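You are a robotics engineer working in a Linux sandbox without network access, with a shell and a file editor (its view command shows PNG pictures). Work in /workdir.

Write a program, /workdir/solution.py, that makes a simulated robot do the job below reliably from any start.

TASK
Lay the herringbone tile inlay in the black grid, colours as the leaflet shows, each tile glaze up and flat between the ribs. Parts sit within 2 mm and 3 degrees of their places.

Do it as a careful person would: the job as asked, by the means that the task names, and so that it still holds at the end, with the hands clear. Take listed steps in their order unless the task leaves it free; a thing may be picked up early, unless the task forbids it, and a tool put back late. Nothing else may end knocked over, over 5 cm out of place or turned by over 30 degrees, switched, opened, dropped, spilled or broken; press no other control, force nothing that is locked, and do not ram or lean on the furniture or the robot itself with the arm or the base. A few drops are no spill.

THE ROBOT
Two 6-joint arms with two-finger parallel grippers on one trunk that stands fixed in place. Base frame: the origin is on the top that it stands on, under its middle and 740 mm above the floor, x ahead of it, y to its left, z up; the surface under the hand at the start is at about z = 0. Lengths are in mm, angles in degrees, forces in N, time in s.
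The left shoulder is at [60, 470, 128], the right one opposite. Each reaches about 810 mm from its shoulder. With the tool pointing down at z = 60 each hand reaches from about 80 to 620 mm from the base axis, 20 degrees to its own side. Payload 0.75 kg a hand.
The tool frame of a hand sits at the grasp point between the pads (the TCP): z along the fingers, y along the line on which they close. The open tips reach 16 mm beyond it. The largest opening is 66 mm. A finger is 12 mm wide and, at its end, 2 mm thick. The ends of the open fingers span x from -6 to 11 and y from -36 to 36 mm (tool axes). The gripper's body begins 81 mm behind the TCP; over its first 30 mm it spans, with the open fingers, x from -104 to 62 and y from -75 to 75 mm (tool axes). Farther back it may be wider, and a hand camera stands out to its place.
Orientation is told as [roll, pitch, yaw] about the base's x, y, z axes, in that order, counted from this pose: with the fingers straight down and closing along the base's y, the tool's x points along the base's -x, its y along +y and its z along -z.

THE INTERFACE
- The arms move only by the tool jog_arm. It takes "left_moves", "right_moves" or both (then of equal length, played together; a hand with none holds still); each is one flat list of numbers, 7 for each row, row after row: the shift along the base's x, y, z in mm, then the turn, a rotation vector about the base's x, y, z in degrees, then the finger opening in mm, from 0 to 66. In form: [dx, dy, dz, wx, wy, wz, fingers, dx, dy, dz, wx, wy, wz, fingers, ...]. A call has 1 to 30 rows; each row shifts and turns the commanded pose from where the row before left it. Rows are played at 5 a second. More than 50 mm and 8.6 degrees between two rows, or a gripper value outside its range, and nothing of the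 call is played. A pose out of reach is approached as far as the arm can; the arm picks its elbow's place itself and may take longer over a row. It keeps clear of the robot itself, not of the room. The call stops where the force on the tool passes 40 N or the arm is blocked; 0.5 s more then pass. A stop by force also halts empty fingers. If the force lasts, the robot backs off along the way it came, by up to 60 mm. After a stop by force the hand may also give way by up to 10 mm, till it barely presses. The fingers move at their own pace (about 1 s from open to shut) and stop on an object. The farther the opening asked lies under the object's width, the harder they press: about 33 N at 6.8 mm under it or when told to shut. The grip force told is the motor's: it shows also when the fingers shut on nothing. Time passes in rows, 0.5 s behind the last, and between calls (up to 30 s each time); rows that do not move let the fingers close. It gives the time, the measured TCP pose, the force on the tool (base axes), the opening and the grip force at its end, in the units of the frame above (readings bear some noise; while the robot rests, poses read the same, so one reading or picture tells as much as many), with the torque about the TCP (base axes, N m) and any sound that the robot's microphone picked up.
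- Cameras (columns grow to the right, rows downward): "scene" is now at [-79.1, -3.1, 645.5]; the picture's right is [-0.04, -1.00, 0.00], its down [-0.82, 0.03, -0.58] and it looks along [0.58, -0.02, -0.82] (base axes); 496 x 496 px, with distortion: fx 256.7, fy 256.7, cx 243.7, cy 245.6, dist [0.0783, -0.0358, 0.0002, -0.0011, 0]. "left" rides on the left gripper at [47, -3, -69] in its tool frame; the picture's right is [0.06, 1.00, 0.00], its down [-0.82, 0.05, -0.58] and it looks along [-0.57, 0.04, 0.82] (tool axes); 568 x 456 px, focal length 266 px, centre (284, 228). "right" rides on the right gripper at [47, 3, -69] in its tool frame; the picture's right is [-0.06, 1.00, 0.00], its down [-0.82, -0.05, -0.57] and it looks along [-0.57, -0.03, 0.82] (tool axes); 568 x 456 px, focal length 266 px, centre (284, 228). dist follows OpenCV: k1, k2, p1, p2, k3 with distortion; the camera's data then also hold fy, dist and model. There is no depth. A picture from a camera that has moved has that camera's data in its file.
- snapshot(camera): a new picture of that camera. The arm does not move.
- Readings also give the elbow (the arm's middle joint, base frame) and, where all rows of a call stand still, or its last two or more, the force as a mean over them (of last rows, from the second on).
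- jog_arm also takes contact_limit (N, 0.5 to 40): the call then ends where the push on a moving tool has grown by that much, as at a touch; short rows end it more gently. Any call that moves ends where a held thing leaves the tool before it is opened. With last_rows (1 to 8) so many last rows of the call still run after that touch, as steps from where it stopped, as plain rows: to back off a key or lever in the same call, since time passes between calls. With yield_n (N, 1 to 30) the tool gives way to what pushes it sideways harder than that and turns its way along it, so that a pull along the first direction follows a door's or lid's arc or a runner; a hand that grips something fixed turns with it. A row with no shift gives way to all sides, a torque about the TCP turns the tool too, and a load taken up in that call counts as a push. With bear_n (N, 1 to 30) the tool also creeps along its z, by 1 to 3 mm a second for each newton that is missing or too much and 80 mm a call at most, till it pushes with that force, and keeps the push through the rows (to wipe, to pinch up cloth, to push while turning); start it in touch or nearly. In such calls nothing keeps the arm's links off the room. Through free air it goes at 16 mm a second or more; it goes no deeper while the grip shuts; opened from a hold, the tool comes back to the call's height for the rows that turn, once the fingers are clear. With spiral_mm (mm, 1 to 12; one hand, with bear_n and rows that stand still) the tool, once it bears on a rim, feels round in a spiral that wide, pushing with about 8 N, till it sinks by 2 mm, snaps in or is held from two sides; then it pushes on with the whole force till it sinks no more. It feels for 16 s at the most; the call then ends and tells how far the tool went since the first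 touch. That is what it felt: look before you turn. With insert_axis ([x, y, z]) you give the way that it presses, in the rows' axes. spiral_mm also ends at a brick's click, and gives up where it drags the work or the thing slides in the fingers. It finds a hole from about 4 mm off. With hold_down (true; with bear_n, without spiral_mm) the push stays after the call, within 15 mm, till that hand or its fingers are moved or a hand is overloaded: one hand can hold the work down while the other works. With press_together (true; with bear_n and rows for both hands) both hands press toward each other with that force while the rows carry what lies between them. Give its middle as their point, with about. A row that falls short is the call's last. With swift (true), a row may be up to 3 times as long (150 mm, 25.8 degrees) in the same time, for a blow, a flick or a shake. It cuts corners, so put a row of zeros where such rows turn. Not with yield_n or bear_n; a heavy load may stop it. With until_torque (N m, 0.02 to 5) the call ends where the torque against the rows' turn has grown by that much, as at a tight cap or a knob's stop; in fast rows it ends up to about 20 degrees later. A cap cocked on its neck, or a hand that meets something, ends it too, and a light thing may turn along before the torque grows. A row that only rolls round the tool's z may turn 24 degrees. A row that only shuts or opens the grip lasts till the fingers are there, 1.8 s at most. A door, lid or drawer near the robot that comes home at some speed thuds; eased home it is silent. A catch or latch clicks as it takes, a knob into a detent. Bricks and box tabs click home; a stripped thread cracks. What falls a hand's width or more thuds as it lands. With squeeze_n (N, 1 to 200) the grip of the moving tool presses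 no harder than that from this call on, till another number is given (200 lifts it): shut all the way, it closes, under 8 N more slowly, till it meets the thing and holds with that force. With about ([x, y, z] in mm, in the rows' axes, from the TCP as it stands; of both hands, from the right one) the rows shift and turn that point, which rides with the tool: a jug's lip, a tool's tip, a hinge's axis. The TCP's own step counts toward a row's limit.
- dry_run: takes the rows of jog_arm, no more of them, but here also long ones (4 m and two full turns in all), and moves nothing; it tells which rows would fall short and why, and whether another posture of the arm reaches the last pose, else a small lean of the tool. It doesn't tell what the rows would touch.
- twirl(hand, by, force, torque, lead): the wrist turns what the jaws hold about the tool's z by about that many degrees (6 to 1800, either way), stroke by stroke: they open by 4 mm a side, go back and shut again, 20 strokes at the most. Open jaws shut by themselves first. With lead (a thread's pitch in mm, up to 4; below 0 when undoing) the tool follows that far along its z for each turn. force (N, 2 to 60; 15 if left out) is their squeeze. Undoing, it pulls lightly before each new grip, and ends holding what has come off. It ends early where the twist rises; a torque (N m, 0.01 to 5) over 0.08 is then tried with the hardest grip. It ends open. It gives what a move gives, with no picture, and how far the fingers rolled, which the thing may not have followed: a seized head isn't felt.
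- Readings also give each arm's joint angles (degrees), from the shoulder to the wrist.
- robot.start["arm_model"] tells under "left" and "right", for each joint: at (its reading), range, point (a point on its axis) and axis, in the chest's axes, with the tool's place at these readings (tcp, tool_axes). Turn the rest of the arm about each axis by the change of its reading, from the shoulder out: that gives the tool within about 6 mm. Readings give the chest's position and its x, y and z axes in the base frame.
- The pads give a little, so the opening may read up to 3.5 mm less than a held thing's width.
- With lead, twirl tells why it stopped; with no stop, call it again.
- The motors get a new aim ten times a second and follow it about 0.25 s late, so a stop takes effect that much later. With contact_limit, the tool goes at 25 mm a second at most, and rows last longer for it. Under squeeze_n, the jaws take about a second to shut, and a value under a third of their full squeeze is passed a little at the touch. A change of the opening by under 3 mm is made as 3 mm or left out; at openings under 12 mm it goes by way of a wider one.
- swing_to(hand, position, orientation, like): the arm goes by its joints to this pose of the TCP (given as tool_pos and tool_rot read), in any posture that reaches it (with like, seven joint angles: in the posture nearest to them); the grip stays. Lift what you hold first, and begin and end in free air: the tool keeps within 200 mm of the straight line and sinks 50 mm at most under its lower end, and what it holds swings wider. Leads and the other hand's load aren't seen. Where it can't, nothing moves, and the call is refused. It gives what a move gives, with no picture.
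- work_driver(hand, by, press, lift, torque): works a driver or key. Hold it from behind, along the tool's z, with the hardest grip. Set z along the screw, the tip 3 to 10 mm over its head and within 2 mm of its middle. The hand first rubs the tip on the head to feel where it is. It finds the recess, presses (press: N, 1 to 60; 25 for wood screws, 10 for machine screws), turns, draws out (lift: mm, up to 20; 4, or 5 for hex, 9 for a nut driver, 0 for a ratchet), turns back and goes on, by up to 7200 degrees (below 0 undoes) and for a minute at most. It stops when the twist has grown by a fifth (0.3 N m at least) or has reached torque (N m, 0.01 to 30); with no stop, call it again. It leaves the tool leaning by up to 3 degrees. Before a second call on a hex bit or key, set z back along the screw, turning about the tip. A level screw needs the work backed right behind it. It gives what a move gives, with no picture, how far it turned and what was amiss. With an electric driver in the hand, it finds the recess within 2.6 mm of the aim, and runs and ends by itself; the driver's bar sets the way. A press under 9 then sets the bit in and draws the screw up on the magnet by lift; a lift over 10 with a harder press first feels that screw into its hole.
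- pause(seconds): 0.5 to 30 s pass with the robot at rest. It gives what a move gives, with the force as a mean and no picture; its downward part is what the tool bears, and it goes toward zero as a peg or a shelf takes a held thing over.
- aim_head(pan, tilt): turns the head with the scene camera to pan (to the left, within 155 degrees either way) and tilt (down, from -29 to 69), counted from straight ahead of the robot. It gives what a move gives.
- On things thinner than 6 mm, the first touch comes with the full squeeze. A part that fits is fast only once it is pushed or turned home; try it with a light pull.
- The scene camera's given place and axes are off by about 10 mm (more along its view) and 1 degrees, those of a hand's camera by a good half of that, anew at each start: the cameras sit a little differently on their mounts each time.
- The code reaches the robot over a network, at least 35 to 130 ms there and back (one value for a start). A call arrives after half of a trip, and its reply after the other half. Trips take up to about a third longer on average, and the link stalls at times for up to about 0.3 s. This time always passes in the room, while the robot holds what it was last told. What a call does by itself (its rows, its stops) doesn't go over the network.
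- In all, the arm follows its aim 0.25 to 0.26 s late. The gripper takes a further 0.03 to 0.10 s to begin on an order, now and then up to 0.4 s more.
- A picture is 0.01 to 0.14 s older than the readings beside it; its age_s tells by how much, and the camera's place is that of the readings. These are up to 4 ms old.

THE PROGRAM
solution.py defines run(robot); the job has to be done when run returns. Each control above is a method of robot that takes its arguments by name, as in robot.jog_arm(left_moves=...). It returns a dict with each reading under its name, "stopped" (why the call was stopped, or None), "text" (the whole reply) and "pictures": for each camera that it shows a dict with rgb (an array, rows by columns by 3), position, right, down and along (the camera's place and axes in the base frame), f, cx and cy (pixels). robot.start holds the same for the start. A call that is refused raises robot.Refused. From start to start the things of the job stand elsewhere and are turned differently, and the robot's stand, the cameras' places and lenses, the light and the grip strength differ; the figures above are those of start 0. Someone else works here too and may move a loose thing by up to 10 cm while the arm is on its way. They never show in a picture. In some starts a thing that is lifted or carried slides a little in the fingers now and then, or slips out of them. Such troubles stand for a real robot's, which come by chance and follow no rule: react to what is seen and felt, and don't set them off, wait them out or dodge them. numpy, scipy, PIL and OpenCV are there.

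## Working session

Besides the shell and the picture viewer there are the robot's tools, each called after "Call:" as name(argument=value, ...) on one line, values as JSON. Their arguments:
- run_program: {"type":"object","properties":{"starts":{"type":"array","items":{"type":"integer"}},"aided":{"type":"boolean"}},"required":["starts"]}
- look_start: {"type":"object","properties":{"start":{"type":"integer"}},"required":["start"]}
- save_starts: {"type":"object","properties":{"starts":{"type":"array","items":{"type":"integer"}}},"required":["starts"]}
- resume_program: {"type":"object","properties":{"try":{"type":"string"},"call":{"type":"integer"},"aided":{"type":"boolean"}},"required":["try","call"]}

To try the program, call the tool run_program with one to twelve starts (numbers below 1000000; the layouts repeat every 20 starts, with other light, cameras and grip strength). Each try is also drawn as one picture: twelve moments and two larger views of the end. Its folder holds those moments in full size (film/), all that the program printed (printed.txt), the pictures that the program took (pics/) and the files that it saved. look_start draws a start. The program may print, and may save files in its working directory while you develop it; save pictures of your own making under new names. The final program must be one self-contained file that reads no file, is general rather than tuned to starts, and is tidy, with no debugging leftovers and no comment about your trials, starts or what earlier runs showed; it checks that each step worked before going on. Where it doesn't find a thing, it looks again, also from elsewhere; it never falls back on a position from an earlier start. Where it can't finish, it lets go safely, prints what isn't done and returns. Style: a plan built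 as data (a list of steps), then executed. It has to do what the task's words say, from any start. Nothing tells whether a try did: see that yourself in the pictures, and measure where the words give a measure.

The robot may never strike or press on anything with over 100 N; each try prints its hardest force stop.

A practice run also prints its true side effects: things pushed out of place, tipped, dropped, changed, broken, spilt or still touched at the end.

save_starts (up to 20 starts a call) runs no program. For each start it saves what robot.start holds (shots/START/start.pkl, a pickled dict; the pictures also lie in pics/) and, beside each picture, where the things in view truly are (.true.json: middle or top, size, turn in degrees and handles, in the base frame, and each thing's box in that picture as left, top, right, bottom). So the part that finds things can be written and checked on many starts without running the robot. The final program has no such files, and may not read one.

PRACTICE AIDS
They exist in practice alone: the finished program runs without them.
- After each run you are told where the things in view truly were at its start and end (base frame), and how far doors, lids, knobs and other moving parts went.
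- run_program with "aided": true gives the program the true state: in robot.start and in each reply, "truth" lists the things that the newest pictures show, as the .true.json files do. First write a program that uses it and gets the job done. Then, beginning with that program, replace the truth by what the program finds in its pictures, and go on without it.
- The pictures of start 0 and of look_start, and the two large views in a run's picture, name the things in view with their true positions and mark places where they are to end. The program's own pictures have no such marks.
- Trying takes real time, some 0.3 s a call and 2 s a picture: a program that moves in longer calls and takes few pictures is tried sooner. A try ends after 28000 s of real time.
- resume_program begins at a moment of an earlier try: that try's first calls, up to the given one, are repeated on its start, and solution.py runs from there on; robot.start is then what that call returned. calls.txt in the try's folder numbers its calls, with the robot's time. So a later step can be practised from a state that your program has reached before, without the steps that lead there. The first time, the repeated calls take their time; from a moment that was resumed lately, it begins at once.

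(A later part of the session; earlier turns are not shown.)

```bash
cd /workdir && cat src/00_head.py src/10_geom.py src/20_edges.py src/30_models.py
```

```text
"""Lay a herringbone tile inlay into its setting grid, in the colours that the leaflet shows.

The head's camera finds the grid and the loose tiles and reads the leaflet. A plan, a list of steps,
is then built and executed. The hands' cameras guide and check each step by fitting edge models of
the grid and the tiles. After any trouble the bench is surveyed and the rest is planned anew.

Poses are 4 x 4 matrices. Unless named otherwise they are in the grid's frame, whose origin is on
the table under the grid's middle, with x toward its far side (TOP) and z up. A tile's own origin
is the middle of its glazed face, with x along its length. Lengths are in mm, angles in radians.
"""

from dataclasses import dataclass, replace
from functools import cache
from itertools import product
from typing import Callable, NamedTuple

import cv2
import numpy as np
from numpy.linalg import norm
from scipy import ndimage
from scipy.optimize import linear_sum_assignment
from scipy.spatial.transform import Rotation

DEG = np.pi / 180
UP = np.array([0.0, 0.0, 1.0])
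POINTING_DOWN = np.diag([-1.0, 1.0, -1.0])
CORNERS = np.array([[1, 1], [1, -1], [-1, -1], [-1, 1]])

# The kit. Each letter is a pocket of the grid; the alphabet gives the leaflet's laying order.
CELLS = ("ABCFF",
         "DBEEI",
         "DGGHI",
         "JJKHL")
PITCH, WIDTH, THICKNESS, GLAZE = 52.0, 48.5, 11.0, 7.6
BOARD_Z, FLOOR_Z, RIM_Z, RIM, LABEL = 12.0, 18.0, 22.0, 14.0, 104.0
FIELD = np.array([len(CELLS), len(CELLS[0])]) * PITCH / 2
RIB_SECTION = [(side * y, z) for side in (1, -1) for y, z in ((1.1, FLOOR_Z), (1.1, 20.5), (0.3, 22.2))]
WALL = (-1.1, 21.4)                             # top of the frame's dark inner face, from the field's edge
LEAFLET_FOOT, LEAFLET_SLOPE = 170.0, 54 * DEG   # it leans back from behind the board

# For each glaze its hue in degrees, and the saturations at which it begins to show and is plain.
GLAZES = {"red": (10, 0.2, 0.5), "yellow": (53, 0.35, 0.62), "green": (160, 0.05, 0.3), "blue": (212, 0.22, 0.48)}
COLOURS = (*GLAZES, "white")

# A hand in the tool's frame; for a finger, y is counted outward from its pad.
FINGER_END = np.array([(8.6, 0, 16), (-1.7, 0, 16)])
FINGER_EDGES = (((7.6, 0, 16), (-0.7, 0, 16), (0, 1, 0)),
                ((-2.3, 0.13, 14.4), (-16.24, 4.03, -24), (0, 1, 0)),
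                ((8.3, 2.28, 15), (14.17, 14.92, -14), (-1, 0, 0)))
FINGER_OUTLINE = (*FINGER_END, (-30.7, 8, -64), (-20, 60, -64), (20, 60, -50), (18, 23.2, -33), (8.3, 2.28, 15))
HAND_BODY = np.array(list(product((-104, 62), (-75, 75), (-81, -111))))

# An arm: its resting place from the shoulder, and by how many degrees each joint of the stretched
# arm lags when it moves backward and forward.
REST = np.array([190.0, 0.0, 110.0])
JOINT_LEADS = ((-0.18, -2.6, -0.9, -0.15, -0.18, -0.1),
               (0.2, -0.5, -0.1, 0.15, 0.3, 0.2))
JOINT_SCATTER = 0.08 * DEG

# Handling.
OPEN, SHUT, LOOSE = 57.0, 38.0, 52.0    # finger openings: round a tile, on it, just off it
GRIP_DEPTH = 5.0                        # of the middle of the fingers' ends under a tile's face
PRESS = 3.0                             # how far the soft arm is aimed into a tile to slide it
LOOK_HEIGHT = 36.0                      # over a grip, for looking and carrying
SAFE_Z = 65.0                           # of the tool, with its fingers clear of all tiles
LEANS = {-29: 2, -22: 0, -16: 0.5, 0: 14, 20: 22, 32: 28}   # degrees: cost; below 0 the camera looks straight down
ROUGH = (2.0, 2.0, 3.0, 2.0, 2.0, 1.5)  # slack in mm and degrees: on the way, at a grip, at a release
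LEVEL = (2.0, 2.0, 0.9, 1.5, 1.5, 2.0)
EXACT = (0.55, 0.55, 1.5, 2.0, 2.0, 0.7)
MOST_TROUBLES, MOST_PLANS = 10, 60      # for one pocket, for the whole job


# ---------------------------------------------------------------- geometry

def turn(vector):
    """Rotation matrix of a rotation vector."""
    return cv2.Rodrigues(np.asarray(vector, float))[0]


def turn_of(matrix):
    """Rotation vector of a rotation matrix or a pose."""
    return Rotation.from_matrix(matrix[:3, :3]).as_rotvec()


def pose(place=(0, 0, 0), axes=np.eye(3)):
    result = np.eye(4)
    result[:3, :3], result[:3, 3] = axes, place
    return result


def flat_pose(x, y, z, yaw):
    return pose((x, y, z), turn((0, 0, yaw)))


def inverse(frame):
    return pose(-frame[:3, :3].T @ frame[:3, 3], frame[:3, :3].T)


def apply(frame, points):
    return np.asarray(points) @ frame[:3, :3].T + frame[:3, 3]


def raised(frame, height):
    return pose((0, 0, height)) @ frame


def yaw_of(frame):
    return np.arctan2(frame[1, 0], frame[0, 0])


def wrap(angle):
    return (angle + np.pi) % (2 * np.pi) - np.pi


def ramp(value, low, high):
    return np.clip((value - low) / (high - low), 0, 1)


def difference(goal, frame):
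    """The shift and the turn that lead from a pose to a goal."""
    return np.r_[(goal - frame)[:3, 3], turn_of(goal @ inverse(frame))]


def sizes(shift, degrees):
    return np.r_[np.broadcast_to(shift, 3), np.broadcast_to(degrees, 3) * DEG]


def spread(shift, degrees, pivot=(0, 0, 0)):
    """Small motions (columns: shift, turn) that span the uncertainty of a pose."""
    motions = np.eye(6)
    motions[:3, 3:] = np.cross(pivot, np.eye(3)).T
    return motions * sizes(shift, degrees)


def damped_step(gain, miss, usual):
    """The least-squares step that undoes a miss, kept near its usual size."""
    return np.linalg.solve(gain.T @ gain + np.eye(gain.shape[1]) / usual ** 2, gain.T @ miss)


def lattice(half, step):
    """Points at z = 0 that fill a rectangle round the origin."""
    x, y = (np.arange(-(size // step), size // step + 1) * step for size in half)
    return np.stack(np.broadcast_arrays(x[:, None], y, 0.0), -1)


class Box(NamedTuple):
    pose: np.ndarray
    half: np.ndarray

    def distance(self, points):
        """How far points lie outside; below zero for those inside."""
        return (abs(apply(inverse(self.pose), points)) - self.half).max(-1)

    def hides(self, points, eye):
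        origin = apply(inverse(self.pose), eye)
        rays = apply(inverse(self.pose), points) - origin + 1e-9
        one, other = (-self.half - origin) / rays, (self.half - origin) / rays
        enter, leave = np.minimum(one, other).max(1), np.maximum(one, other).min(1)
        return (enter < leave) & (enter < 1) & (leave > 0)


# ---------------------------------------------------------------- fitting edge models to pictures

class Edges(NamedTuple):
    """Points on straight edges; the named material lies to the side that `inward` points to."""
    point: np.ndarray
    along: np.ndarray
    inward: np.ndarray
    material: np.ndarray

    def only(self, keep):
        return Edges(*(part[keep] for part in self))


def joined(parts):
    return Edges(*map(np.concatenate, zip(*parts)))


def line_edges(start, end, inward, material, step=3.0):
    way = np.subtract(end, start)
    count = max(2, round(norm(way) / step))
    points = start + np.outer((np.arange(count) + 0.5) / count, way)
    return Edges(points, np.tile(way / norm(way), (count, 1)),
                 np.tile(inward, (count, 1)).astype(float), np.full(count, material, "U8"))


def bar_edges(start, end, section, eye, material):
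    """The two outlines of a level bar with a convex (sideways, height) section, seen from eye."""
    along = np.subtract(end, start) / norm(np.subtract(end, start))
    corners = np.asarray(section) @ [np.cross(UP, along), UP]
    rays = start + corners - eye
    ahead = rays.mean(0)
    across = np.cross(along, ahead) / norm(np.cross(along, ahead))
    bearing = np.arctan2(rays @ across, rays @ np.cross(across, along))
    return [line_edges(start + corners[i], end + corners[i], sign * across, material)
            for i, sign in ((bearing.argmin(), 1), (bearing.argmax(), -1))]


def moved_edges(frame, edges):
    axes = frame[:3, :3].T
    return Edges(apply(frame, edges.point), edges.along @ axes, edges.inward @ axes, edges.material)


def likeness(rgb, material):
    """From 0 to 1, how much colours look like a glaze or like the black grid."""
    red, green, blue = np.moveaxis(np.log(rgb + 8.0), -1, 0)
    chroma = red - (green + blue) / 2 + 0.866j * (green - blue)
    hue, faint, plain = GLAZES.get(material, GLAZES["yellow"])
    chroma = chroma * np.exp(-1j * hue * DEG)
    if material in GLAZES:
        return ramp(chroma.real - 0.8 * abs(chroma.imag), faint, plain) * ramp(rgb.max(-1), 40, 80)
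    unlike_wood = ramp(chroma.real, 0.14, 0.04)
    return unlike_wood * (ramp(rgb.mean(-1), 110, 165) if material == "white" else ramp(rgb.max(-1), 135, 100))


def contrast(rgb, material):
    """From 0 to 1, how clearly each row of colours passes on to a material at each of its places."""
    def rise(measure):
        outside = np.maximum(measure[:, :-7], measure[:, 2:-5])
        return np.tanh(np.maximum(np.maximum(measure[:, 5:-2], measure[:, 7:]) - outside - 0.1, 0))

    log = np.log(rgb + 8.0)
    if material in GLAZES:
        return np.maximum(rise(2 * likeness(rgb, material)), 0.6 * rise(log.max(-1) / 0.5))
    if material == "white":
        return rise(log.min(-1) / 0.4) * (0.4 + 0.6 * likeness(rgb[:, 7:], material))
    if material == "rim":
        return rise((log[..., 2] - 1.5 * log[..., 0]) / 0.3)
    return rise(log.mean(-1) / {"rib": 0.45, "wall": 0.4, "finger": -0.5}[material])


class Fit(NamedTuple):
    pose: np.ndarray    # of the model in the camera's frame
    share: float        # of the visible edge points that were found
    weakest: float      # the same share, of the points that fix the worst supported shift
    count: int          # edge points found
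    last: tuple = None  #DEV

    @property
    def good(self):
        return self.count >= 15 and self.share > 0.6 and self.weakest > 0.25


class View:
    """A picture without distortion, to which edge models are fitted."""

    def __init__(self, rgb, focal, centre):
        self.rgb = cv2.GaussianBlur(rgb.astype(np.float32), (0, 0), 0.7)
        self.focal, self.centre = focal, np.array(centre, float)
        self.free = np.zeros(rgb.shape[:2], np.uint8)
        self.free[4:-4, 4:-4] = 1

    def project(self, points):
        return points[..., :2] / np.maximum(points[..., 2:], 1.0) * self.focal + self.centre

    def colours(self, pixels):
        return cv2.remap(self.rgb, pixels.astype(np.float32), None, cv2.INTER_LINEAR,
                         borderMode=cv2.BORDER_REPLICATE)

    def shows(self, points):
        pixels = np.clip(self.project(points), 0, np.array(self.free.shape[::-1]) - 1).astype(int)
        return (points[..., 2] > 20) & (self.free[pixels[..., 1], pixels[..., 0]] > 0)

    def search(self, frame, edges, reach):
        """Edge strength and place across each model point, and how the point follows a motion."""
        seen = moved_edges(frame, edges)
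        pixels = self.project(seen.point)
        along = self.project(seen.point + 0.1 * seen.along) - pixels
        along /= norm(along, axis=1, keepdims=True) + 1e-12
        across = along[:, ::-1] * [1, -1]
        across *= np.sign(np.sum(across * (self.project(seen.point + 0.1 * seen.inward) - pixels), 1))[:, None]
        steps = np.arange(-reach - 3.5, reach + 4)
        line = pixels[:, None] + steps[:, None] * across[:, None]
        rgb = np.mean([self.colours(line + k * along[:, None]) for k in (-3, -1.5, 0, 1.5, 3)], 0)
        strength = np.zeros((len(rgb), 2 * reach + 1))
        for material in np.unique(edges.material):
            strength[edges.material == material] = contrast(rgb[edges.material == material], material)
        glazed = np.isin(edges.material, list(GLAZES))
        rgb[glazed] -= 0.9 * rgb[glazed].mean(2, keepdims=True)     # or a bright rib would pass for its edge
        slope = norm(np.diff(rgb[:, 2:-2], axis=1), axis=2) + 1e-6
        before, here, after = slope[:, :-2], slope[:, 1:-1], slope[:, 2:]
        strength *= (here >= before) * (here > after) * here / ndimage.maximum_filter1d(here, 5)
        place = np.arange(-reach, reach + 1) + np.clip((after - before) / (4 * here - 2 * before - 2 * after + 1e-6), -1, 1)
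        gain = np.c_[across * self.focal, -np.sum(across * (pixels - self.centre), 1)] / seen.point[:, 2:]
        gain = gain @ frame[:3, :3]
        return strength, place, np.c_[gain, np.cross(edges.point, gain)]

    def fit(self, model, guess, motions, distance):
        """Pose of model(eye) -> Edges, which is about this far away and within a few motions of guess."""
        best = self.fit_once(model, guess, motions, distance)
        for wider in (2, 3.5):
            if best.share < 0.95:
                rough = self.fit_once(model, guess, motions * wider, distance)
                other = self.fit_once(model, rough.pose, motions, distance)
                if other.share > best.share + 0.05 and other.count > best.count:
                    best = other
        self.last = best.last; DEV_fit(self)  #DEV
        return best

    def fit_once(self, model, guess, motions, distance):
        def frame_at(amounts):
            motion = motions @ amounts
            return guess @ pose(motion[:3], turn(motion[3:]))

        amounts, unit = np.zeros(motions.shape[1]), np.eye(motions.shape[1])
        reach = int(6 + 3 * abs(motions[:3, :3]).max() * self.focal / distance)
        for width in (reach, max(reach // 2, 8), 4, 3):
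            frame = frame_at(amounts)
            edges = model(inverse(frame)[:3, 3])
            edges = edges.only(self.shows(apply(frame, edges.point)))
            if len(edges.point) < 8:
                return Fit(guess, 0.0, 0.0, 0)
            strength, place, gain = self.search(frame, edges, width)
            gain = gain @ motions
            if width > 4:
                amounts = amounts + anneal(strength, gain, amounts)
                continue
            step, rows = np.zeros_like(amounts), np.arange(len(gain))
            for scale in (2.0, 1.5, 1.0, 0.8, 0.8):
                miss = place - (gain @ step)[:, None]
                weights = strength / (1 + (miss / scale) ** 2) ** 2
                best = weights.argmax(1)
                weighted = 0.3 * gain.T * weights[rows, best]
                step = np.linalg.solve(weighted @ gain + unit, weighted @ place[rows, best] - amounts)
            amounts = amounts + step
            found = (abs(miss[rows, best]) < 1.5) & (strength[rows, best] > 0.2)
            self.last = (frame, edges, place[rows, best], found, strength[rows, best], miss[rows, best])  #DEV
        support = np.linalg.solve(*(shift.T @ shift + 30 * np.eye(2) for shift in (gain[:, :2], gain[found, :2])))
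        return Fit(frame_at(amounts), found.mean(), np.linalg.eigvals(support).real.min(), found.sum(), self.last)  #DEV
        return Fit(frame_at(amounts), found.mean(), np.linalg.eigvals(support).real.min(), found.sum())


def anneal(strength, gain, amounts):
    """The motion that lays most model points on edges, by a random search from coarse to fine."""
    random = np.random.default_rng(0)
    count, reach = len(gain), strength.shape[1] // 2
    rows = np.arange(count) * (2 * reach + 3)
    best = np.zeros((1, len(amounts)))
    widths = np.geomspace(reach / 4, 1.2, 7)
    for stride, width in zip(np.r_[reach, widths[1:]], widths):
        bell = -0.5 * (np.arange(-reach, reach + 1) / width) ** 2
        table = np.exp(ndimage.grey_dilation(np.log(strength + 1e-4), structure=bell[None], mode="nearest"))
        table = np.pad(table, ((0, 0), (1, 1))).ravel()
        shape = np.linalg.inv(3 * gain.T @ gain / (count * stride ** 2) + np.eye(len(amounts)))
        tries = best[random.integers(len(best), size=1200)]
        tries = np.r_[best, tries + random.standard_normal(tries.shape) @ np.linalg.cholesky(shape).T]
        columns = np.clip(tries @ gain.T + reach + 1.5, 0, 2 * reach + 2).astype(int)
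        score = table[rows + columns].mean(1) - 0.004 * np.sum((amounts + tries) ** 2, 1)
        best = tries[np.argsort(-score)[:40]]
    return best[0]


# ---------------------------------------------------------------- the things and their edges

class Trouble(Exception):
    """A step did not go as it should."""


class Moved(Trouble):
    """A tile was found, but not as the plan has it."""


@dataclass(eq=False)
class Tile:
    """A tile where it lies, or a pocket as the tile that belongs in it."""
    colour: str
    cells: int
    pose: np.ndarray

    def __str__(self):
        return f"{'square' if self.cells == 1 else 'long'} {self.colour} tile"

    @property
    def half(self):
        return np.array([WIDTH + (self.cells - 1) * PITCH, WIDTH]) / 2

    @property
    def face(self):
        return apply(self.pose, lattice(self.half - 5, 6))

    def fits(self, pocket):
        return (self.colour, self.cells) == (pocket.colour, pocket.cells)

    def turnings(self):
        """The poses that are all the same to this tile."""
        return [self.pose @ flat_pose(0, 0, 0, angle * DEG) for angle in range(0, 360, 90 * self.cells)]

    def box(self, margin=0.0, above=0.0):
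        return Box(self.pose @ pose((0, 0, -THICKNESS / 2)), np.r_[self.half + margin, THICKNESS / 2 + above])

    def covers(self, other):
        return self.box(5, 100).distance(other.face).min() < 0

    def edges(self, eye, others, depth=GLAZE):
        """Outline of the rounded glaze down to a depth, in the tile's frame, less what others hide."""
        depth = 0.5 if self.colour == "white" else depth
        parts = []
        for axis, (length, side) in zip(np.eye(3), (self.half, self.half[::-1])):
            profile = (side - 0.5, 0), (side, -0.5), (side, min(0.5 - depth, -0.5)), (side - 0.5, -depth)
            section = [(sign * y, z) for sign in (1, -1) for y, z in profile]
            parts += bar_edges(axis * (2 - length), axis * (length - 2), section, eye, self.colour)
        edges = joined(parts)
        for other in others:
            if other is not self:
                edges = edges.only(~other.box(1.2).hides(apply(self.pose, edges.point), apply(self.pose, eye)))
        return edges


def cell_middle(row, column):
    return FIELD - (np.array([row, column]) + 0.5) * PITCH


def all_cells():
    return product(range(len(CELLS)), range(len(CELLS[0])))


def make_pockets():
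    pockets = []
    for name in sorted(set("".join(CELLS))):
        middles = np.array([cell_middle(row, column) for row, column in all_cells() if CELLS[row][column] == name])
        yaw = 90 * DEG * (np.ptp(middles[:, 1]) > 0)
        pockets.append(Tile("", len(middles), flat_pose(*middles.mean(0), FLOOR_Z + THICKNESS, yaw)))
    return pockets


def grid_edges(eye, laid=(), loose=()):
    """Ribs, frame and laid tiles as seen from eye, less what tiles hide."""
    parts = []
    for (row, column), (down, right) in product(all_cells(), ((0, 1), (1, 0))):
        if (row + down, column + right) in all_cells() and CELLS[row][column] != CELLS[row + down][column + right]:
            middle = np.r_[cell_middle(row + down / 2, column + right / 2), 0]
            end = np.array([right, down, 0]) * (PITCH / 2 - 4)
            parts += bar_edges(middle - end, middle + end, RIB_SECTION, eye, "rib")
    for axis, sign in product((0, 1), (1, -1)):
        out, along = sign * np.eye(3)[axis], np.eye(3)[1 - axis]
        for (beyond, top), inward, material in ((WALL, out, "wall"), ((RIM, RIM_Z), -out, "rim")):
            middle, end = out * (FIELD[axis] + beyond), along * (FIELD[1 - axis] + beyond - 2)
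            from_within = (middle - eye) @ out > 0
            middle[2] = top if from_within else BOARD_Z
            if from_within or material == "rim":
                parts.append(line_edges(middle - end, middle + end, inward, material))
    edges = joined(parts)
    edges = edges.only((edges.point[:, 0] < FIELD[0]) | (abs(edges.point[:, 1]) > LABEL / 2))
    for tile in (*laid, *loose):
        edges = edges.only(~tile.box(1.2).hides(edges.point, eye))
    faces = [moved_edges(tile.pose, tile.edges(apply(inverse(tile.pose), eye), loose, 0.5)) for tile in laid]
    edges = joined([edges, *faces])
    return edges.only(norm(edges.point - eye, axis=1) < 2.5 * (eye[2] - FLOOR_Z))


def on_finger(points, gap, side):
    return (np.array(points) + (0, gap / 2, 0)) * (1, side, 1)


def finger_edges(gap):
    return joined([line_edges(*on_finger((start, end), gap, side), np.multiply(inward, (1, side, 1)), "finger", 1.5)
                   for side in (1, -1) for start, end, inward in FINGER_EDGES])


def into_leaflet(tool):
    """How far along x the hand's body would reach into the leaflet."""
    x, _, z = apply(tool, HAND_BODY).T
    return np.max(x - z / np.tan(LEAFLET_SLOPE)) - LEAFLET_FOOT


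def camera_pose(picture):
    axes = np.array([picture["right"], picture["down"], picture["along"]]).T
    return pose(picture["position"], Rotation.from_matrix(axes).as_matrix())


def view_of(picture):
    rgb, focal, (cx, cy) = picture["rgb"], picture["f"], (picture["cx"] - 0.5, picture["cy"] - 0.5)
    if "dist" in picture:
        lens, ideal = (np.array([[focal, 0, cx], [0, fy, cy], [0, 0, 1]]) for fy in (picture["fy"], focal))
        rgb = cv2.undistort(rgb, lens, np.array(picture["dist"]), None, ideal)
    return View(rgb, focal, (cx, cy))
```

```bash
cd /workdir && cat src/40_arm.py
```

```text
# ---------------------------------------------------------------- the arms

class Chain:
    """Kinematics of an arm in the base frame; with all joints at zero it points straight up."""

    AXES = np.array([(0, 0, -1), (0, 1, 0), (0, 1, 0), (0, 0, -1), (0, 1, 0), (0, 0, -1)])

    def __init__(self, start, side):
        model, chest = start["arm_model"][side], np.array(start["chest position"])
        used = [i for i, axis in enumerate(model["axis"]) if any(axis)]
        _, self.shoulder, elbow, _, wrist, _ = np.array(model["point"])[used] + chest
        tool = pose(model["tcp"] + chest, np.transpose(model["tool_axes"]))
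        self.upper, self.fore, self.hand = norm(np.diff([self.shoulder, elbow, wrist, tool[:3, 3]], axis=0), axis=1)
        self.span = self.upper + self.fore
        zeros = (self.posture(tool) - np.radians(model["at"])[used]) * self.AXES[:, 1]
        self.limits = np.radians(model["range"])[used].T + zeros

    def forward(self, joints):
        """The tool's pose, and its shift and turn for each joint."""
        frame, points, axes = pose(self.shoulder), [], []
        for axis, angle, link in zip(self.AXES, joints, (0, self.upper, self.fore, 0, self.hand, 0)):
            points.append(frame[:3, 3])
            axes.append(frame[:3, :3] @ axis)
            frame = frame @ pose(axes=turn(axis * angle)) @ pose(UP * link)
        return frame, np.c_[np.cross(axes, frame[:3, 3] - points), axes].T

    def stretch(self, tool):
        """From the shoulder to the wrist."""
        return tool[:3, 3] - self.hand * tool[:3, 2] - self.shoulder

    def posture(self, tool):
        """Joint angles for a pose, with the elbow up and the wrist unflipped."""
        x, y, z = self.stretch(tool)
        bend = (x * x + y * y + z * z - self.upper ** 2 - self.fore ** 2) / (2 * self.upper * self.fore)
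        waist, elbow = -np.arctan2(y, x), np.arccos(np.clip(bend, -1, 1))
        shoulder = np.arctan2(np.hypot(x, y), z) - np.angle(self.upper + self.fore * np.exp(1j * elbow))
        rest = turn((0, -shoulder - elbow, 0)) @ turn((0, 0, waist)) @ tool[:3, :3]
        return np.array([waist, shoulder, elbow, -np.arctan2(rest[1, 2], rest[0, 2]),
                         np.arccos(np.clip(rest[2, 2], -1, 1)), -np.arctan2(rest[2, 1], -rest[2, 0])])

    def leeway(self, joints):
        """The least angle that is left to any joint."""
        return min(np.min(joints - self.limits[0]), np.min(self.limits[1] - joints))


class Arm:
    """An arm with its hand camera.

    The joints rest short of their aim by their friction, so each is aimed beyond its goal by a
    lead, which is learnt for either direction from where the joint comes to rest. What the camera
    sees of the grid tells how far the tool truly lies from its reading.
    """

    def __init__(self, robot, side):
        self.robot, self.side = robot, side
        self.chain = Chain(robot.start, side)
        self.home = pose(self.chain.shoulder + REST, POINTING_DOWN)
        self.grid = np.eye(4)       # the grid's pose in the base frame
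        self.offset = np.eye(4)     # shift of the true tool from its reading, and turn about it
        self.hold = np.eye(4)       # a held tile's pose in the tool's frame
        self.leads = np.radians(JOINT_LEADS)
        self.note(robot.start)
        self.aim, self.opening = self.reading, OPEN
        self.mount = inverse(self.reading) @ camera_pose(robot.start["pictures"][side])

    def note(self, reply):
        angles = Rotation.from_euler("xyz", reply[f"{self.side}_tool_rot"], degrees=True)
        self.reading = pose(reply[f"{self.side}_tool_pos"], angles.as_matrix() @ POINTING_DOWN)
        self.joints = self.chain.posture(self.reading)
        self.gap = reply[f"{self.side}_finger_gap"]

    @property
    def tool(self):
        return self.as_true(self.reading)

    @property
    def camera(self):
        return self.tool @ self.mount

    @property
    def grips(self):
        return self.opening == SHUT and abs(self.gap - WIDTH + 1) < 3

    def as_true(self, reading):
        read = inverse(self.grid) @ reading
        return pose(read[:3, 3] + self.offset[:3, 3], self.offset[:3, :3] @ read[:3, :3])

    def as_read(self, tool):
        return self.grid @ pose(tool[:3, 3] - self.offset[:3, 3], self.offset[:3, :3].T @ tool[:3, :3])

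    def correct(self, camera):
        """Take note that the camera truly has this pose now."""
        tool, read = camera @ inverse(self.mount), inverse(self.grid) @ self.reading
        self.offset = pose((tool - read)[:3, 3], tool[:3, :3] @ read[:3, :3].T)

    def swing_home(self):
        """Swing out of the head's view; this also makes the commanded pose a known one."""
        reply = self.robot.swing_to(hand=self.side, position=self.home[:3, 3].tolist(), orientation=[0, 0, 0])
        self.note(reply)
        self.aim = self.reading if reply["stopped"] else self.home

    def go_home(self):
        if norm((self.home - self.reading)[:3, 3]) > 30:
            self.move(self.as_true(self.home))

    def lift(self):
        if self.tool[2, 3] < SAFE_Z:
            self.move(raised(self.tool, SAFE_Z + 5 - self.tool[2, 3]), 8, learn=False)

    def overlook(self, point):
        """Go to where the camera looks from the shoulder's side over the surroundings of a point."""
        way = (apply(self.grid, point) - self.chain.shoulder)[:2]
        place = self.chain.shoulder[:2] + way / norm(way) * np.clip(norm(way) - 150, 220, 500)
        self.move(self.as_true(flat_pose(*place, 170, np.arctan2(way[1], way[0])) @ pose(axes=POINTING_DOWN)))

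    def play(self, aims):
        for first in range(0, len(aims), 30):
            rows, last = [], self.aim
            for aim in aims[first:first + 30]:
                rows += [*(difference(aim, last) / sizes(1, 1)).tolist(), self.opening]
                last = aim
            reply = self.robot.jog_arm(**{f"{self.side}_moves": rows})
            self.note(reply)
            self.aim = self.reading if reply["stopped"] else last
            DEV_call(self, reply)  #DEV
            if reply["stopped"]:
                raise Trouble(reply["stopped"])

    def set_fingers(self, opening):
        self.opening = opening
        self.play([self.aim] * 4)

    def aim_for(self, joints, way):
        """The pose to command so that the joints come here going this way (1, -1), or stay (0)."""
        lead = self.leads.mean(0) + way * (self.leads[1] - self.leads[0]) / 2
        lead[1] *= norm(self.chain.stretch(self.chain.forward(joints)[0])[:2]) / self.chain.span
        return self.chain.forward(joints + lead)[0]

    def follow(self, path, learn=True):
        """Go through a list of joint angles."""
        ways = np.clip(np.diff([self.joints, *path], axis=0) / (0.02 * DEG), -1, 1)
        take_up = [self.aim_for(self.joints, 0.8 * ways[0])] if len(path) > 1 else []
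        self.play(take_up + [self.aim_for(joints, way) for joints, way in zip(path, ways)])
        DEV_step(self, path, ways[-1], path[-1] - self.joints)  #DEV
        short = np.clip(path[-1] - self.joints, -0.6 * DEG, 0.6 * DEG) * learn
        self.leads += short * (0.2 + 0.08 * np.outer((-1, 1), ways[-1]))
        self.leads += 0.05 * (np.radians(JOINT_LEADS) - self.leads)

    def move(self, tool, pace=25.0, learn=True):
        """Go to a pose by about `pace` mm a row, turning about the vertical the way that the wrist can.

        The way is straight but for where the leaflet or the arm's reach bends it.
        """
        start, goal = self.reading, self.as_read(tool)
        last = self.chain.posture(goal)
        if norm(self.chain.stretch(goal)) > self.chain.span - 4 or self.chain.leeway(last) < 2 * DEG:
            raise Trouble(f"the {self.side} arm does not reach {tool[:3, 3].round()}")
        reach = max(self.chain.span - 30, norm(self.chain.stretch(start)), norm(self.chain.stretch(goal)))
        yaw = (last - self.joints) @ (-1, 0, 0, 0, 0, 1)
        yaw += wrap(yaw_of(goal) - yaw_of(start) - yaw)
        tilt = turn_of(flat_pose(0, 0, 0, -yaw) @ goal @ inverse(start))
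        count = int(1.3 * max(norm((goal - start)[:3, 3]) / pace, np.hypot(yaw, norm(tilt)) / (6 * DEG))) + 2
        path = []
        for time in np.arange(1, count) / count:
            part = 0.4 * time + 0.6 * time ** 2 * (3 - 2 * time)
            way = pose((start + part * (goal - start))[:3, 3], turn(UP * part * yaw) @ turn(part * tilt) @ start[:3, :3])
            way[:3, 3] -= self.grid[:3, 0] * max(0, into_leaflet(self.as_true(way)))
            wrist = self.chain.stretch(way)
            way[:2, 3] -= wrist[:2] * max(0, 1 - reach / norm(wrist))
            path.append(self.chain.posture(way))
        self.follow(path + [last], learn)

    def miss(self, tool, slack):
        """The way to a pose, in parts of the slack (mm and degrees)."""
        return difference(self.as_read(tool), self.reading) / sizes(slack[:3], slack[3:])

    def settle(self, tool, slack, tries=6):
        """Creep to within the slack of a pose. Joints scatter, so only those move that are worth it."""
        for _ in range(tries):
            miss = self.miss(tool, slack)
            if norm(miss) < 1:
                break
            gain = self.chain.forward(self.joints)[1] / sizes(slack[:3], slack[3:])[:, None]
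            steps = [damped_step(gain * moving, miss, 2 * DEG) for moving in product((1, 0), repeat=6) if any(moving)]
            scatter = (norm(gain, axis=0) * JOINT_SCATTER) ** 2
            step = min(steps, key=lambda step: norm(miss - gain @ step) ** 2 + scatter @ (step != 0))
            self.follow([self.joints + step / max(1, abs(step).max() / (2 * DEG))])
        DEV_say(f"settle {_} {norm(self.miss(tool, slack)):.2f} ext {norm(self.chain.stretch(self.reading)):.0f} {slack[0]} {slack[2]}")  #DEV

    def snapshot(self):
        picture = self.robot.snapshot(camera=self.side)["pictures"][self.side]
        return DEV_view(view_of(picture), picture, self)  #DEV
        return view_of(picture)

    def look(self):
        """A view from the hand's camera, with the fingers masked out."""
        view = self.snapshot()
        fingers = np.zeros_like(view.free)
        for side in (1, -1):
            outline = apply(inverse(self.mount), on_finger(FINGER_OUTLINE, self.gap, side))
            cv2.fillPoly(fingers, [view.project(outline).astype(np.int32)], 1)
        view.free[cv2.dilate(fingers, np.ones((11, 11))) > 0] = 0
        return view

    def calibrate(self, view):
        """Find the camera's true seat on the hand from the fingers' outlines; tells whether it did."""
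        seat = self.mount[:3, 3]
        fit = view.fit(lambda eye: finger_edges(self.gap), inverse(self.mount), spread(5, 0.5, seat), norm(seat))
        if fit.share > 0.8:
            self.mount = inverse(fit.pose)
        return fit.share > 0.8

    def locate(self, view, laid, loose, shift, degrees):
        """Correct the tool's pose by the grid in view; tells whether the grid was recognised."""
        DEV_job(view, 'locate', self, None, laid, loose, shift, degrees)  #DEV
        fit = view.fit(lambda eye: grid_edges(eye, laid, loose), inverse(self.camera),
                       spread(shift, degrees, self.tool[:3, 3]), self.camera[2, 3] - FLOOR_Z)
        if fit.good:
            self.correct(inverse(fit.pose))
        DEV_say(f"locate {'' if fit.good else 'BAD '}{fit.share:.2f} {fit.weakest:.2f} n{fit.count} offset {DEV_p(self.offset)}")  #DEV
        return fit.good

    def find(self, view, tile, others, shift, degrees):
        """Correct a tile's pose by the view; tells whether the tile was recognised."""
        DEV_job(view, 'find', self, tile, others, [], shift, degrees)  #DEV
        guess = inverse(self.camera) @ tile.pose
        fit = view.fit(lambda eye: tile.edges(eye, others), guess, spread(shift, degrees), norm(guess[:3, 3]))
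        face = replace(tile, pose=fit.pose).face
        rgb = view.colours(view.project(face))[view.shows(face)]
        found = fit.good and len(rgb) > 0 and np.maximum(likeness(rgb, tile.colour), ramp(rgb.max(1), 170, 230)).mean() > 0.4
        DEV_say(f"find {'' if found else 'BAD '}{tile} {fit.share:.2f} {fit.weakest:.2f} n{fit.count} d {DEV_p(inverse(tile.pose) @ self.camera @ fit.pose)}")  #DEV
        if found:
            tile.pose = self.camera @ fit.pose
        return found
```

```bash
cd /workdir && cat src/50_survey.py
```

```text
# ---------------------------------------------------------------- getting to know the bench

class Map:
    """What a view shows of the plane through a pose, laid out flat."""

    def __init__(self, view, camera, frame, half, step):
        self.frame, self.step = frame, step
        self.points = apply(frame, lattice(half, step))
        seen = apply(inverse(camera), self.points)
        self.rgb, self.open = view.colours(view.project(seen)), view.shows(seen)

    def leave_out(self, tile):
        self.open &= tile.box(2, 100).distance(self.points) > 0

    def share(self, material, *windows):
        """For each window, how much of it the material fills with the window round each point."""
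        weight = np.where(self.open, likeness(self.rgb, material), 0.25).astype(np.float32)
        return [cv2.filter2D(weight, -1, window / window.sum()) for window in windows]

    def rectangle(self, material, half):
        """Score (up to 1) and pose of the rectangle with most of a material in it and least around."""
        turns = [flat_pose(0, 0, 0, angle * DEG) for angle in range(-90, 90, 5)]
        points = lattice([norm(half) + 15] * 2, self.step)
        outside = [Box(frame, np.r_[half, 100]).distance(points) for frame in turns]
        scores = np.subtract(self.share(material, *(ramp(far, self.step / 2, -self.step / 2) for far in outside)),
                             self.share(material, *(abs(far - 8) < 5 for far in outside)))
        which, row, column = np.unravel_index(scores.argmax(), scores.shape)
        return scores.max(), pose(self.points[row, column], self.frame[:3, :3]) @ turns[which]


class Bench:
    """All that is known of the job."""

    def __init__(self, robot):
        self.robot = robot
        self.arms = [Arm(robot, side) for side in ("left", "right")]
        self.pockets = make_pockets()
        self.laid, self.loose = {}, []      # tiles by their pockets, and the other tiles
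        self.head = np.eye(4)               # takes the head camera's told pose to its true one
        self.failed = []                    # poses of the tool at which a step went wrong
        self.troubles = 0                   # since the last tile was laid
        self.prepared = self.surveyed = False

    @property
    def empty(self):
        return [pocket for pocket in self.pockets if pocket not in self.laid]

    def look(self):
        """A view from the head and its camera's pose; after repeated trouble it is turned a little."""
        for arm in self.arms:
            arm.go_home()
        if self.troubles > self.prepared:
            self.robot.aim_head(pan=(0, 12, -12)[self.troubles % 3], tilt=(45, 55)[self.troubles % 2])
        picture = self.robot.snapshot(camera="scene")["pictures"]["scene"]
        return DEV_view(view_of(picture), picture, None), self.head @ camera_pose(picture)  #DEV
        return view_of(picture), self.head @ camera_pose(picture)


def require(condition, otherwise):
    if not condition:
        raise Trouble(otherwise)


def ready_arm(bench, arm):
    seated = not bench.troubles and arm.calibrate(view_of(bench.robot.start["pictures"][arm.side]))
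    arm.swing_home()
    require(seated or arm.calibrate(arm.snapshot()), f"the {arm.side} camera does not show the fingers")


def find_grid(bench):
    """Find the black rectangle, and by its edges the head camera's true pose."""
    bench.head = np.eye(4)
    view, camera = bench.look()
    score, middle = Map(view, camera, pose((380, 0, RIM_Z)), (300, 450), 5).rectangle("grid", FIELD + RIM)
    guess = inverse(camera) @ raised(middle, -RIM_Z)
    along_view = np.r_[0.02 * inverse(guess)[:3, 3], 0, 0, 0]
    fit = view.fit(grid_edges, guess, np.c_[spread(4, (1, 1, 3)), along_view], norm(guess[:3, 3]))
    DEV_say(f"grid {score:.2f} {fit.share:.2f} {fit.weakest:.2f} {DEV_p(camera @ fit.pose)}")  #DEV
    require(score > 0.55 and fit.share > 0.4, "the grid is not to be seen")
    grid = camera @ fit.pose
    bench.head = inverse(grid)
    for arm in bench.arms:
        arm.grid, arm.offset = flat_pose(*grid[:2, 3], 0, yaw_of(grid)), np.eye(4)


def read_leaflet(bench):
    """Take each pocket's colour from the picture of the inlay from above: all glazes in a dark frame."""
    sheet = pose((LEAFLET_FOOT, 0, 0), turn((0, -LEAFLET_SLOPE, 0))) @ pose((160, 0, 0))
    sheet = Map(*bench.look(), sheet, (180, 260), 2.5)
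    sheet.rgb *= 200 / np.percentile(sheet.rgb[24:-24, 32:-32], 70, (0, 1))
    readings = []
    for scale in np.arange(0.34, 0.52, 0.02):
        points = lattice((FIELD + RIM) * scale, sheet.step) / scale
        windows = [pocket.box(-10, 100).distance(points) < 0 for pocket in bench.pockets]
        shares = np.array([sheet.share(colour, *windows) for colour in COLOURS])
        paper, = sheet.share("white", (abs(points[..., :2]) > FIELD).any(-1))
        scores = shares.max(0).mean(0) + shares.max(1).min(0) - paper
        row, column = np.unravel_index(scores.argmax(), scores.shape)
        readings.append((scores.max(), shares[:, :, row, column]))
    _, shares = max(readings, key=lambda reading: reading[0])
    second, first = np.sort(shares, 0)[-2:]
    DEV_say(f"leaflet {np.array([r[0] for r in readings])} {np.min(first - second):.2f} {''.join(COLOURS[i][0] for i in shares.argmax(0))}")  #DEV
    require(np.min(first - second) > 0.15, "the leaflet cannot be read")
    for pocket, colour in zip(bench.pockets, shares.argmax(0)):
        pocket.colour = COLOURS[colour]


def align_arm(bench, arm):
    """Learn where the hand truly is over the grid."""
    arm.overlook(np.zeros(3))
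    view = arm.look()
    found = arm.locate(view, [], [], 20, 2) and arm.locate(view, [], [], 4, 1)
    arm.go_home()
    require(found, f"the {arm.side} camera does not show the grid")


def collect_tiles(bench, view, camera):
    """Add to the loose tiles those that this view shows and that empty pockets still lack."""
    area = Map(view, camera, pose((-60, 0, BOARD_Z + THICKNESS - 2)), (LEAFLET_FOOT + 70, 540), 3)
    area.open &= area.points[..., 0] < LEAFLET_FOOT
    for tile in (*bench.laid.values(), *bench.loose):
        area.leave_out(tile)
    for pocket in sorted(bench.empty, key=lambda pocket: pocket.colour == "white"):
        if sum(tile.fits(pocket) for tile in bench.loose) < sum(other.fits(pocket) for other in bench.empty):
            score, place = area.rectangle(pocket.colour, pocket.half)
            DEV_say(f"seen {pocket} {score:.2f} {DEV_p(place)}")  #DEV
            if score > (0.45 if bench.troubles < 2 else 0.25):
                bench.loose.append(replace(pocket, pose=raised(place, 2)))
                area.leave_out(bench.loose[-1])


def survey(bench):
    """Check the laid tiles and find the loose ones; the hands look for any that the head misses."""
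    view, camera = bench.look()
    for pocket in list(bench.laid):
        rgb = view.colours(view.project(apply(inverse(camera), pocket.face)))
        if likeness(rgb, "grid").mean() > 0.5 > likeness(rgb, pocket.colour).mean():
            del bench.laid[pocket]
    bench.loose = []
    collect_tiles(bench, view, camera)
    for side, (arm, sign) in product((280, 60), zip(bench.arms, (1, -1))):
        if len(bench.loose) < len(bench.empty):
            arm.overlook((0, sign * side, 0))
            collect_tiles(bench, arm.look(), arm.camera)
            arm.go_home()
    for tile in bench.loose:
        if any(tile.covers(pocket) for pocket in bench.pockets):
            tile.pose = raised(tile.pose, THICKNESS)
    bench.surveyed = True
```

```bash
cd /workdir && cat src/60_steps.py src/70_plan.py
```

```text
# ---------------------------------------------------------------- handling a tile

@dataclass
class Transfer:
    """How a tile gets from its source pose to its target pose in a pocket."""
    arm: Arm
    tile: Tile
    pocket: Tile
    grip: np.ndarray    # the tool's pose in the tile's frame
    source: np.ndarray
    target: np.ndarray
    cost: float


def grip_of(lean):
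    """The tool's pose in a tile's frame, leaning by so many degrees about the line that it closes on."""
    return pose((0, 0, -GRIP_DEPTH), turn((0, -lean * DEG, 0)) @ POINTING_DOWN) @ pose(-FINGER_END.mean(0))


def strain(bench, arm, tool):
    """How ill a pose of the tool and the one above it suit an arm; infinite if it can't take them."""
    cost = 20.0 * sum(norm(difference(tool, failed) / sizes(20, 15)) < 1 for failed in bench.failed)
    stretch = norm(arm.chain.stretch(arm.as_read(raised(tool, LOOK_HEIGHT))))
    if stretch > arm.chain.span - 12 or into_leaflet(tool) > 0 or apply(tool, HAND_BODY)[:, 2].min() < 36:
        return np.inf
    joints = arm.chain.posture(arm.as_read(tool))
    if arm.chain.leeway(joints) < 6 * DEG:
        return np.inf
    return cost + 30 * (ramp(stretch, arm.chain.span - 90, arm.chain.span - 12) ** 3
                        + ramp(joints[4], 55 * DEG, 15 * DEG) ** 2 + ramp(abs(joints[5]), 155 * DEG, 170 * DEG))


def clearance(bench, tile, points):
    """How far points keep from the other tiles, and from the grid with its battens."""
    boxes = [other.box() for other in (*bench.loose, *bench.laid) if other is not tile]
    boxes.append(Box(np.eye(4), np.r_[FIELD + RIM + 12, RIM_Z - 3]))
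    return min(box.distance(points).min() for box in boxes)


def finger_room(bench, tile, tool):
    """The clearance of the open fingers' backs at a grip."""
    return clearance(bench, tile, apply(tool, [on_finger(FINGER_END, OPEN + 6, side) for side in (1, -1)]))


def find_pocket(bench, job, view, doubt):
    """Correct the tool's pose, which is known to about `doubt` mm, by the grid round the tile."""
    require(any(job.arm.locate(view, bench.laid.values(), [job.tile], shift, shift / 4) for shift in (doubt, 4)),
            "the pocket is not to be seen")


def check_hold(job):
    """Measure how the tile sits in the fingers, where it may slide; gives the view."""
    arm, tile = job.arm, job.tile
    view, tile.pose = arm.look(), arm.tool @ arm.hold
    require(arm.grips and arm.find(view, tile, [], (2, 0.5, 2), (1.5, 3, 0.7)), f"the {tile} has slipped")
    arm.hold = inverse(arm.tool) @ tile.pose
    DEV_say(f"hold {DEV_p(job.grip @ arm.hold)} gap {arm.gap}")  #DEV
    return view


def slide(job, goal):
    """Set the fingertips on the glaze and slide the tile just past a goal."""
    arm, tile = job.arm, job.tile
    ends = apply(job.grip, FINGER_END)
    touch = pose(-ends[ends[:, 2].argmin()]) @ job.grip
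    x, y, _, _, _, yaw = difference(goal, tile.pose)
    part = 1 + 1.2 / max(norm([x, y, 30 * yaw]), 1)
    end = pose(tile.pose[:3, 3] + (part * x, part * y, 0), turn(UP * part * yaw) @ tile.pose[:3, :3]) @ touch
    arm.opening = WIDTH - 14
    arm.move(raised(tile.pose @ touch, 6), 8)
    arm.settle(raised(tile.pose @ touch, 6), LEVEL, 2)
    arm.move(raised(tile.pose @ touch, -PRESS), 3, learn=False)
    DEV_say(f"touch {DEV_p(inverse(goal) @ arm.tool @ inverse(touch))} {DEVLOG[-1]['F']}")  #DEV
    aim = raised(end, -PRESS)
    for _ in range(3):
        arm.move(aim, 2.5, learn=False)
        DEV_say(f"pushed {DEV_p(inverse(goal) @ arm.tool @ inverse(touch))} {DEVLOG[-1]['F']} to {DEV_p(inverse(goal) @ end @ inverse(touch))}")  #DEV
        short = (end - arm.tool)[:3, 3] * (1, 1, 0)
        if norm(short) < 1:
            break
        aim = pose(short * min(1, 4 / norm(short))) @ aim
    arm.opening, tile.pose = OPEN, goal
    arm.move(raised(goal @ job.grip, LOOK_HEIGHT), 6, learn=False)


def approach(bench, job):
    """Bring the open hand over the tile, with the other hand out of the way."""
    for other in bench.arms:
        if other is not job.arm:
            other.go_home()
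    job.arm.opening, job.tile.pose = OPEN, job.source
    job.arm.move(raised(job.source @ job.grip, LOOK_HEIGHT))


def sight(bench, job):
    """Measure how the tile and its neighbours lie; where the fingers have no room, slide it clear."""
    arm, tile = job.arm, job.tile
    for slides in range(3):
        view = arm.look()
        area = Map(view, arm.camera, tile.pose, tile.half + 45, 2)
        for laid in bench.laid.values():
            area.leave_out(laid)
        score, place = area.rectangle(tile.colour, tile.half)
        DEV_say(f"sight {score:.2f} {DEV_p(inverse(tile.pose) @ place)}")  #DEV
        if score > 0.5:
            tile.pose = max(replace(tile, pose=place).turnings(), key=lambda turning: turning[:, 0] @ tile.pose[:, 0])
        require(arm.find(view, tile, [], 3, (2.5, 2.5, 3)), f"the {tile} is not where it was")
        for other in bench.loose:
            if other is not tile and tile.box().distance(other.face).min() < 25:
                arm.find(view, other, [tile], 4, (1, 1, 3))
        if strain(bench, arm, tile.pose @ job.grip) == np.inf:
            raise Moved(f"the {tile} needs another grip")
        DEV_say(f"room {finger_room(bench, tile, tile.pose @ job.grip):.1f}")  #DEV
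        if finger_room(bench, tile, tile.pose @ job.grip) > 2 or slides == 2:
            return
        shift = min(lattice((48, 48), 8).reshape(-1, 3), key=lambda shift: norm(shift)
                    - 8 * min(finger_room(bench, tile, pose(shift) @ tile.pose @ job.grip), 8)
                    - 8 * min(clearance(bench, tile, tile.face + shift - UP * THICKNESS / 2), 8))
        slide(job, pose(shift) @ tile.pose)


def pick(bench, job):
    """Go down round the tile, after a last look from just above it; grip it and lift it."""
    arm, tile = job.arm, job.tile
    above = raised(tile.pose @ job.grip, 13)
    arm.move(above, 8)
    arm.settle(above, ROUGH)
    require(arm.find(arm.look(), tile, [], 1.5, 1.5), f"the {tile} is not between the fingers")
    job.source, tool = tile.pose, tile.pose @ job.grip
    arm.move(tool, 4, learn=False)
    arm.settle(tool, LEVEL, 3)
    require(norm(arm.miss(tool, LEVEL)) < 2.7, f"the fingers do not get down beside the {tile}")
    arm.set_fingers(SHUT)
    require(arm.grips, f"the fingers missed the {tile}")
    arm.hold = inverse(job.grip)
    arm.move(raised(tool, LOOK_HEIGHT + max(0, FLOOR_Z + THICKNESS - tile.pose[2, 3])), 10)
    check_hold(job)


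def carry(bench, job):
    """Bring the tile over its pocket and find that pocket."""
    job.arm.move(raised(job.target, LOOK_HEIGHT) @ inverse(job.arm.hold))
    find_pocket(bench, job, check_hold(job), 3)


def set_down(bench, job):
    """Lower the tile until the fingers' ends are level with the laid tiles, centre it and let go."""
    arm = job.arm

    def hovering(height):
        depth = -apply(inverse(arm.hold), FINGER_END)[:, 2].min()
        return raised(job.target, max(depth, height)) @ inverse(arm.hold)

    arm.move(hovering(THICKNESS + 4), 6)
    find_pocket(bench, job, check_hold(job), 0.8)
    arm.settle(hovering(THICKNESS + 4), np.multiply(EXACT, 2))
    arm.move(hovering(2), 3, learn=False)
    for _ in range(3):
        arm.settle(hovering(2), EXACT, 5)
        find_pocket(bench, job, check_hold(job), 0.6)
        DEV_say(f"pre {DEV_p(inverse(job.target) @ arm.tool @ arm.hold)} miss {norm(arm.miss(hovering(2), EXACT)):.1f}")  #DEV
        if norm(arm.miss(hovering(2), EXACT)) < 1.5:
            break
    arm.set_fingers(LOOSE)
    job.tile.pose = job.target
    arm.move(raised(job.target @ job.grip, LOOK_HEIGHT), 6, learn=False)


def seat(bench, job):
    """Check that the tile lies flat between the ribs, and slide it in where it rides on one."""
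    arm, tile = job.arm, job.tile
    feet = np.c_[CORNERS * tile.half, np.full(4, -THICKNESS)]
    for slides in range(5):
        view = arm.look()
        find_pocket(bench, job, view, 1.5)
        require(arm.find(view, tile, bench.laid.values(), 3, 4), f"the {tile} is not in its pocket")
        off = apply(inverse(job.target) @ tile.pose, feet) - feet
        DEV_seat(bench, job, off)  #DEV
        if np.ptp(off[:, 2]) < 1.7 and off[:, 2].mean() < 2.2 and abs(off[:, :2]).max() < 1.6:
            break
        require(slides < 4, f"the {tile} does not go in")
        slide(job, job.target)
    tile.pose = job.target
    arm.find(view, tile, bench.laid.values(), (0.4, 0.4, 0), (0, 0, 0.4))
    bench.loose.remove(tile)
    bench.laid[job.pocket], bench.troubles, bench.failed = tile, 0, []


def put_aside(bench, job):
    """Put the tile down on the bench if it is still held, and lift the hand clear."""
    arm = job.arm
    if arm.grips:
        arm.lift()
        arm.move(raised(job.target @ job.grip, LOOK_HEIGHT))
        arm.move(raised(job.target @ job.grip, 2), 5, learn=False)
    arm.set_fingers(LOOSE if arm.opening == SHUT else arm.opening)
    arm.lift()


# ---------------------------------------------------------------- the plan

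class Step(NamedTuple):
    action: Callable    # is called with the bench and the subjects
    subjects: tuple = ()


class Planner:
    """Chooses for each pocket a tile, an arm and a grip."""

    def __init__(self, bench):
        self.bench = bench
        self.ways_to_grip = cache(self.ways_to_grip)

    def ways_to_grip(self, thing, arm, lean):
        """Cost, wrist roll and pose for each turning of a tile or pocket that allows this grip."""
        ways = []
        for turning in thing.turnings():
            tool = turning @ grip_of(lean)
            cost = strain(self.bench, arm, tool)
            if cost < np.inf:
                if thing in self.bench.loose:
                    cost = cost / 2 + 40 * ramp(finger_room(self.bench, thing, tool), 6, -2) ** 2
                ways.append((cost, arm.chain.posture(arm.as_read(tool))[5], turning))
        return ways

    def slides_in(self, source, target):
        """Whether a tile lies so near its pocket that it is slid in; if that keeps failing, it is lifted."""
        near = norm(difference(target, source) * (1, 1, 0, 0, 0, 1) / sizes(18, 18)) < 1
        return near and self.bench.troubles % 4 < 3

    def transfer(self, tile, pocket):
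        """The best way to get a tile into a pocket, or None."""
        options = []
        for arm, lean in product(self.bench.arms, LEANS):
            picks, drops = (self.ways_to_grip(thing, arm, lean) for thing in (tile, pocket))
            for (picking, roll, source), (dropping, new_roll, target) in product(picks, drops):
                travel = 2 * abs(new_roll - roll) + norm((target - source)[:3, 3]) / 50
                cost = LEANS[lean] + picking + dropping + travel - 100 * self.slides_in(source, target)
                options.append(Transfer(arm, tile, pocket, grip_of(lean), source, target, cost))
        return min(options, key=lambda option: option.cost, default=None)

    def hand_over(self, pocket):
        """Steps that bring a tile to a free spot beside the grid, from where the other arm can lay it."""
        routes = []
        for x, y, yaw in product((-120, -40, 40, 120), (-220, 220), (0, 90)):
            spot = replace(pocket, pose=flat_pose(x, y, BOARD_Z + THICKNESS, yaw * DEG))
            if clearance(self.bench, spot, spot.face - UP * THICKNESS) > 12:
                routes += [(self.transfer(tile, spot), self.transfer(spot, pocket))
                           for tile in self.bench.loose if tile.fits(pocket)]
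        require(any(map(all, routes)), f"there is no {pocket} in reach")
        job, _ = min(filter(all, routes), key=lambda route: sum(job.cost for job in route))
        DEV_say(f"route hand over {job.arm.side} {job.source[:2, 3].round()} {DEV_p(job.target)} {job.cost:.0f} + {_.cost:.0f}")  #DEV
        return [Step(action, (job,)) for action in (approach, sight, pick, put_aside)]

    def steps(self):
        """The laying steps, as far as there are tiles in reach. A tile that is in the way is used first."""
        tiles = self.bench.loose
        pockets = sorted(self.bench.empty, key=lambda pocket: any(t.covers(pocket) and not t.fits(pocket) for t in tiles))
        jobs, costs = {}, np.zeros((len(pockets), len(tiles)))
        for (row, pocket), (column, tile) in product(enumerate(pockets), enumerate(tiles)):
            job = tile.fits(pocket) and self.transfer(tile, pocket)
            if job:
                urgent = row == 0 and any(tile.covers(other) for other in self.bench.pockets + tiles if other is not tile)
                jobs[row, column], costs[row, column] = job, job.cost - 500 * urgent - 1000 * (len(pockets) + 1 - row)
        chosen, steps = dict(zip(*linear_sum_assignment(costs))), []
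        for row, pocket in enumerate(pockets):
            job = jobs.get((row, chosen.get(row)))
            if not job:
                return steps or self.hand_over(pocket)
            DEV_route(self.bench, [job])  #DEV
            between = () if self.slides_in(job.source, job.target) else (sight, pick, carry, set_down)
            steps += [Step(action, (job,)) for action in (approach, *between, seat)]
        return steps


def mark_prepared(bench):
    bench.prepared, bench.troubles = True, 0


def make_plan(bench):
    """The steps that can be laid down from what is known."""
    if not bench.prepared:
        return [*(Step(ready_arm, (arm,)) for arm in bench.arms), Step(find_grid), Step(read_leaflet),
                *(Step(align_arm, (arm,)) for arm in bench.arms), Step(mark_prepared)]
    return (Planner(bench).steps() if bench.surveyed else []) + [Step(survey)]


def recover(bench, step):
    """Remember where a step went wrong, and free the hand."""
    for job in step.subjects:
        if isinstance(job, Transfer):
            bench.failed.append((job.source if step.action in (approach, sight, pick) else job.target) @ job.grip)
            for _ in range(3):
                try:
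                    return put_aside(bench, replace(job, target=job.source))
                except (Trouble, bench.robot.Refused) as trouble:
                    print(f"While letting go: {trouble}")


def run(robot):
    bench = Bench(robot)
    for _ in range(MOST_PLANS):
        step = Step(make_plan)
        try:
            for step in make_plan(bench):
                DEV_say(f"== {step.action.__name__}")  #DEV
                step.action(bench, *step.subjects)
        except (Trouble, robot.Refused) as trouble:
            print(f"Trouble in {step.action.__name__}: {trouble}")
            DEV_say(f"TROUBLE {step.action.__name__}: {trouble}")  #DEV
            bench.troubles += 1
            bench.surveyed = isinstance(trouble, Moved)
            recover(bench, step)
        if (bench.surveyed and not bench.empty) or bench.troubles >= MOST_TROUBLES:
            break
    if bench.empty:
        print("Not done, still to be laid:", ", ".join(map(str, bench.empty)))
    else:
        print("All tiles lie flat in their pockets.")
```

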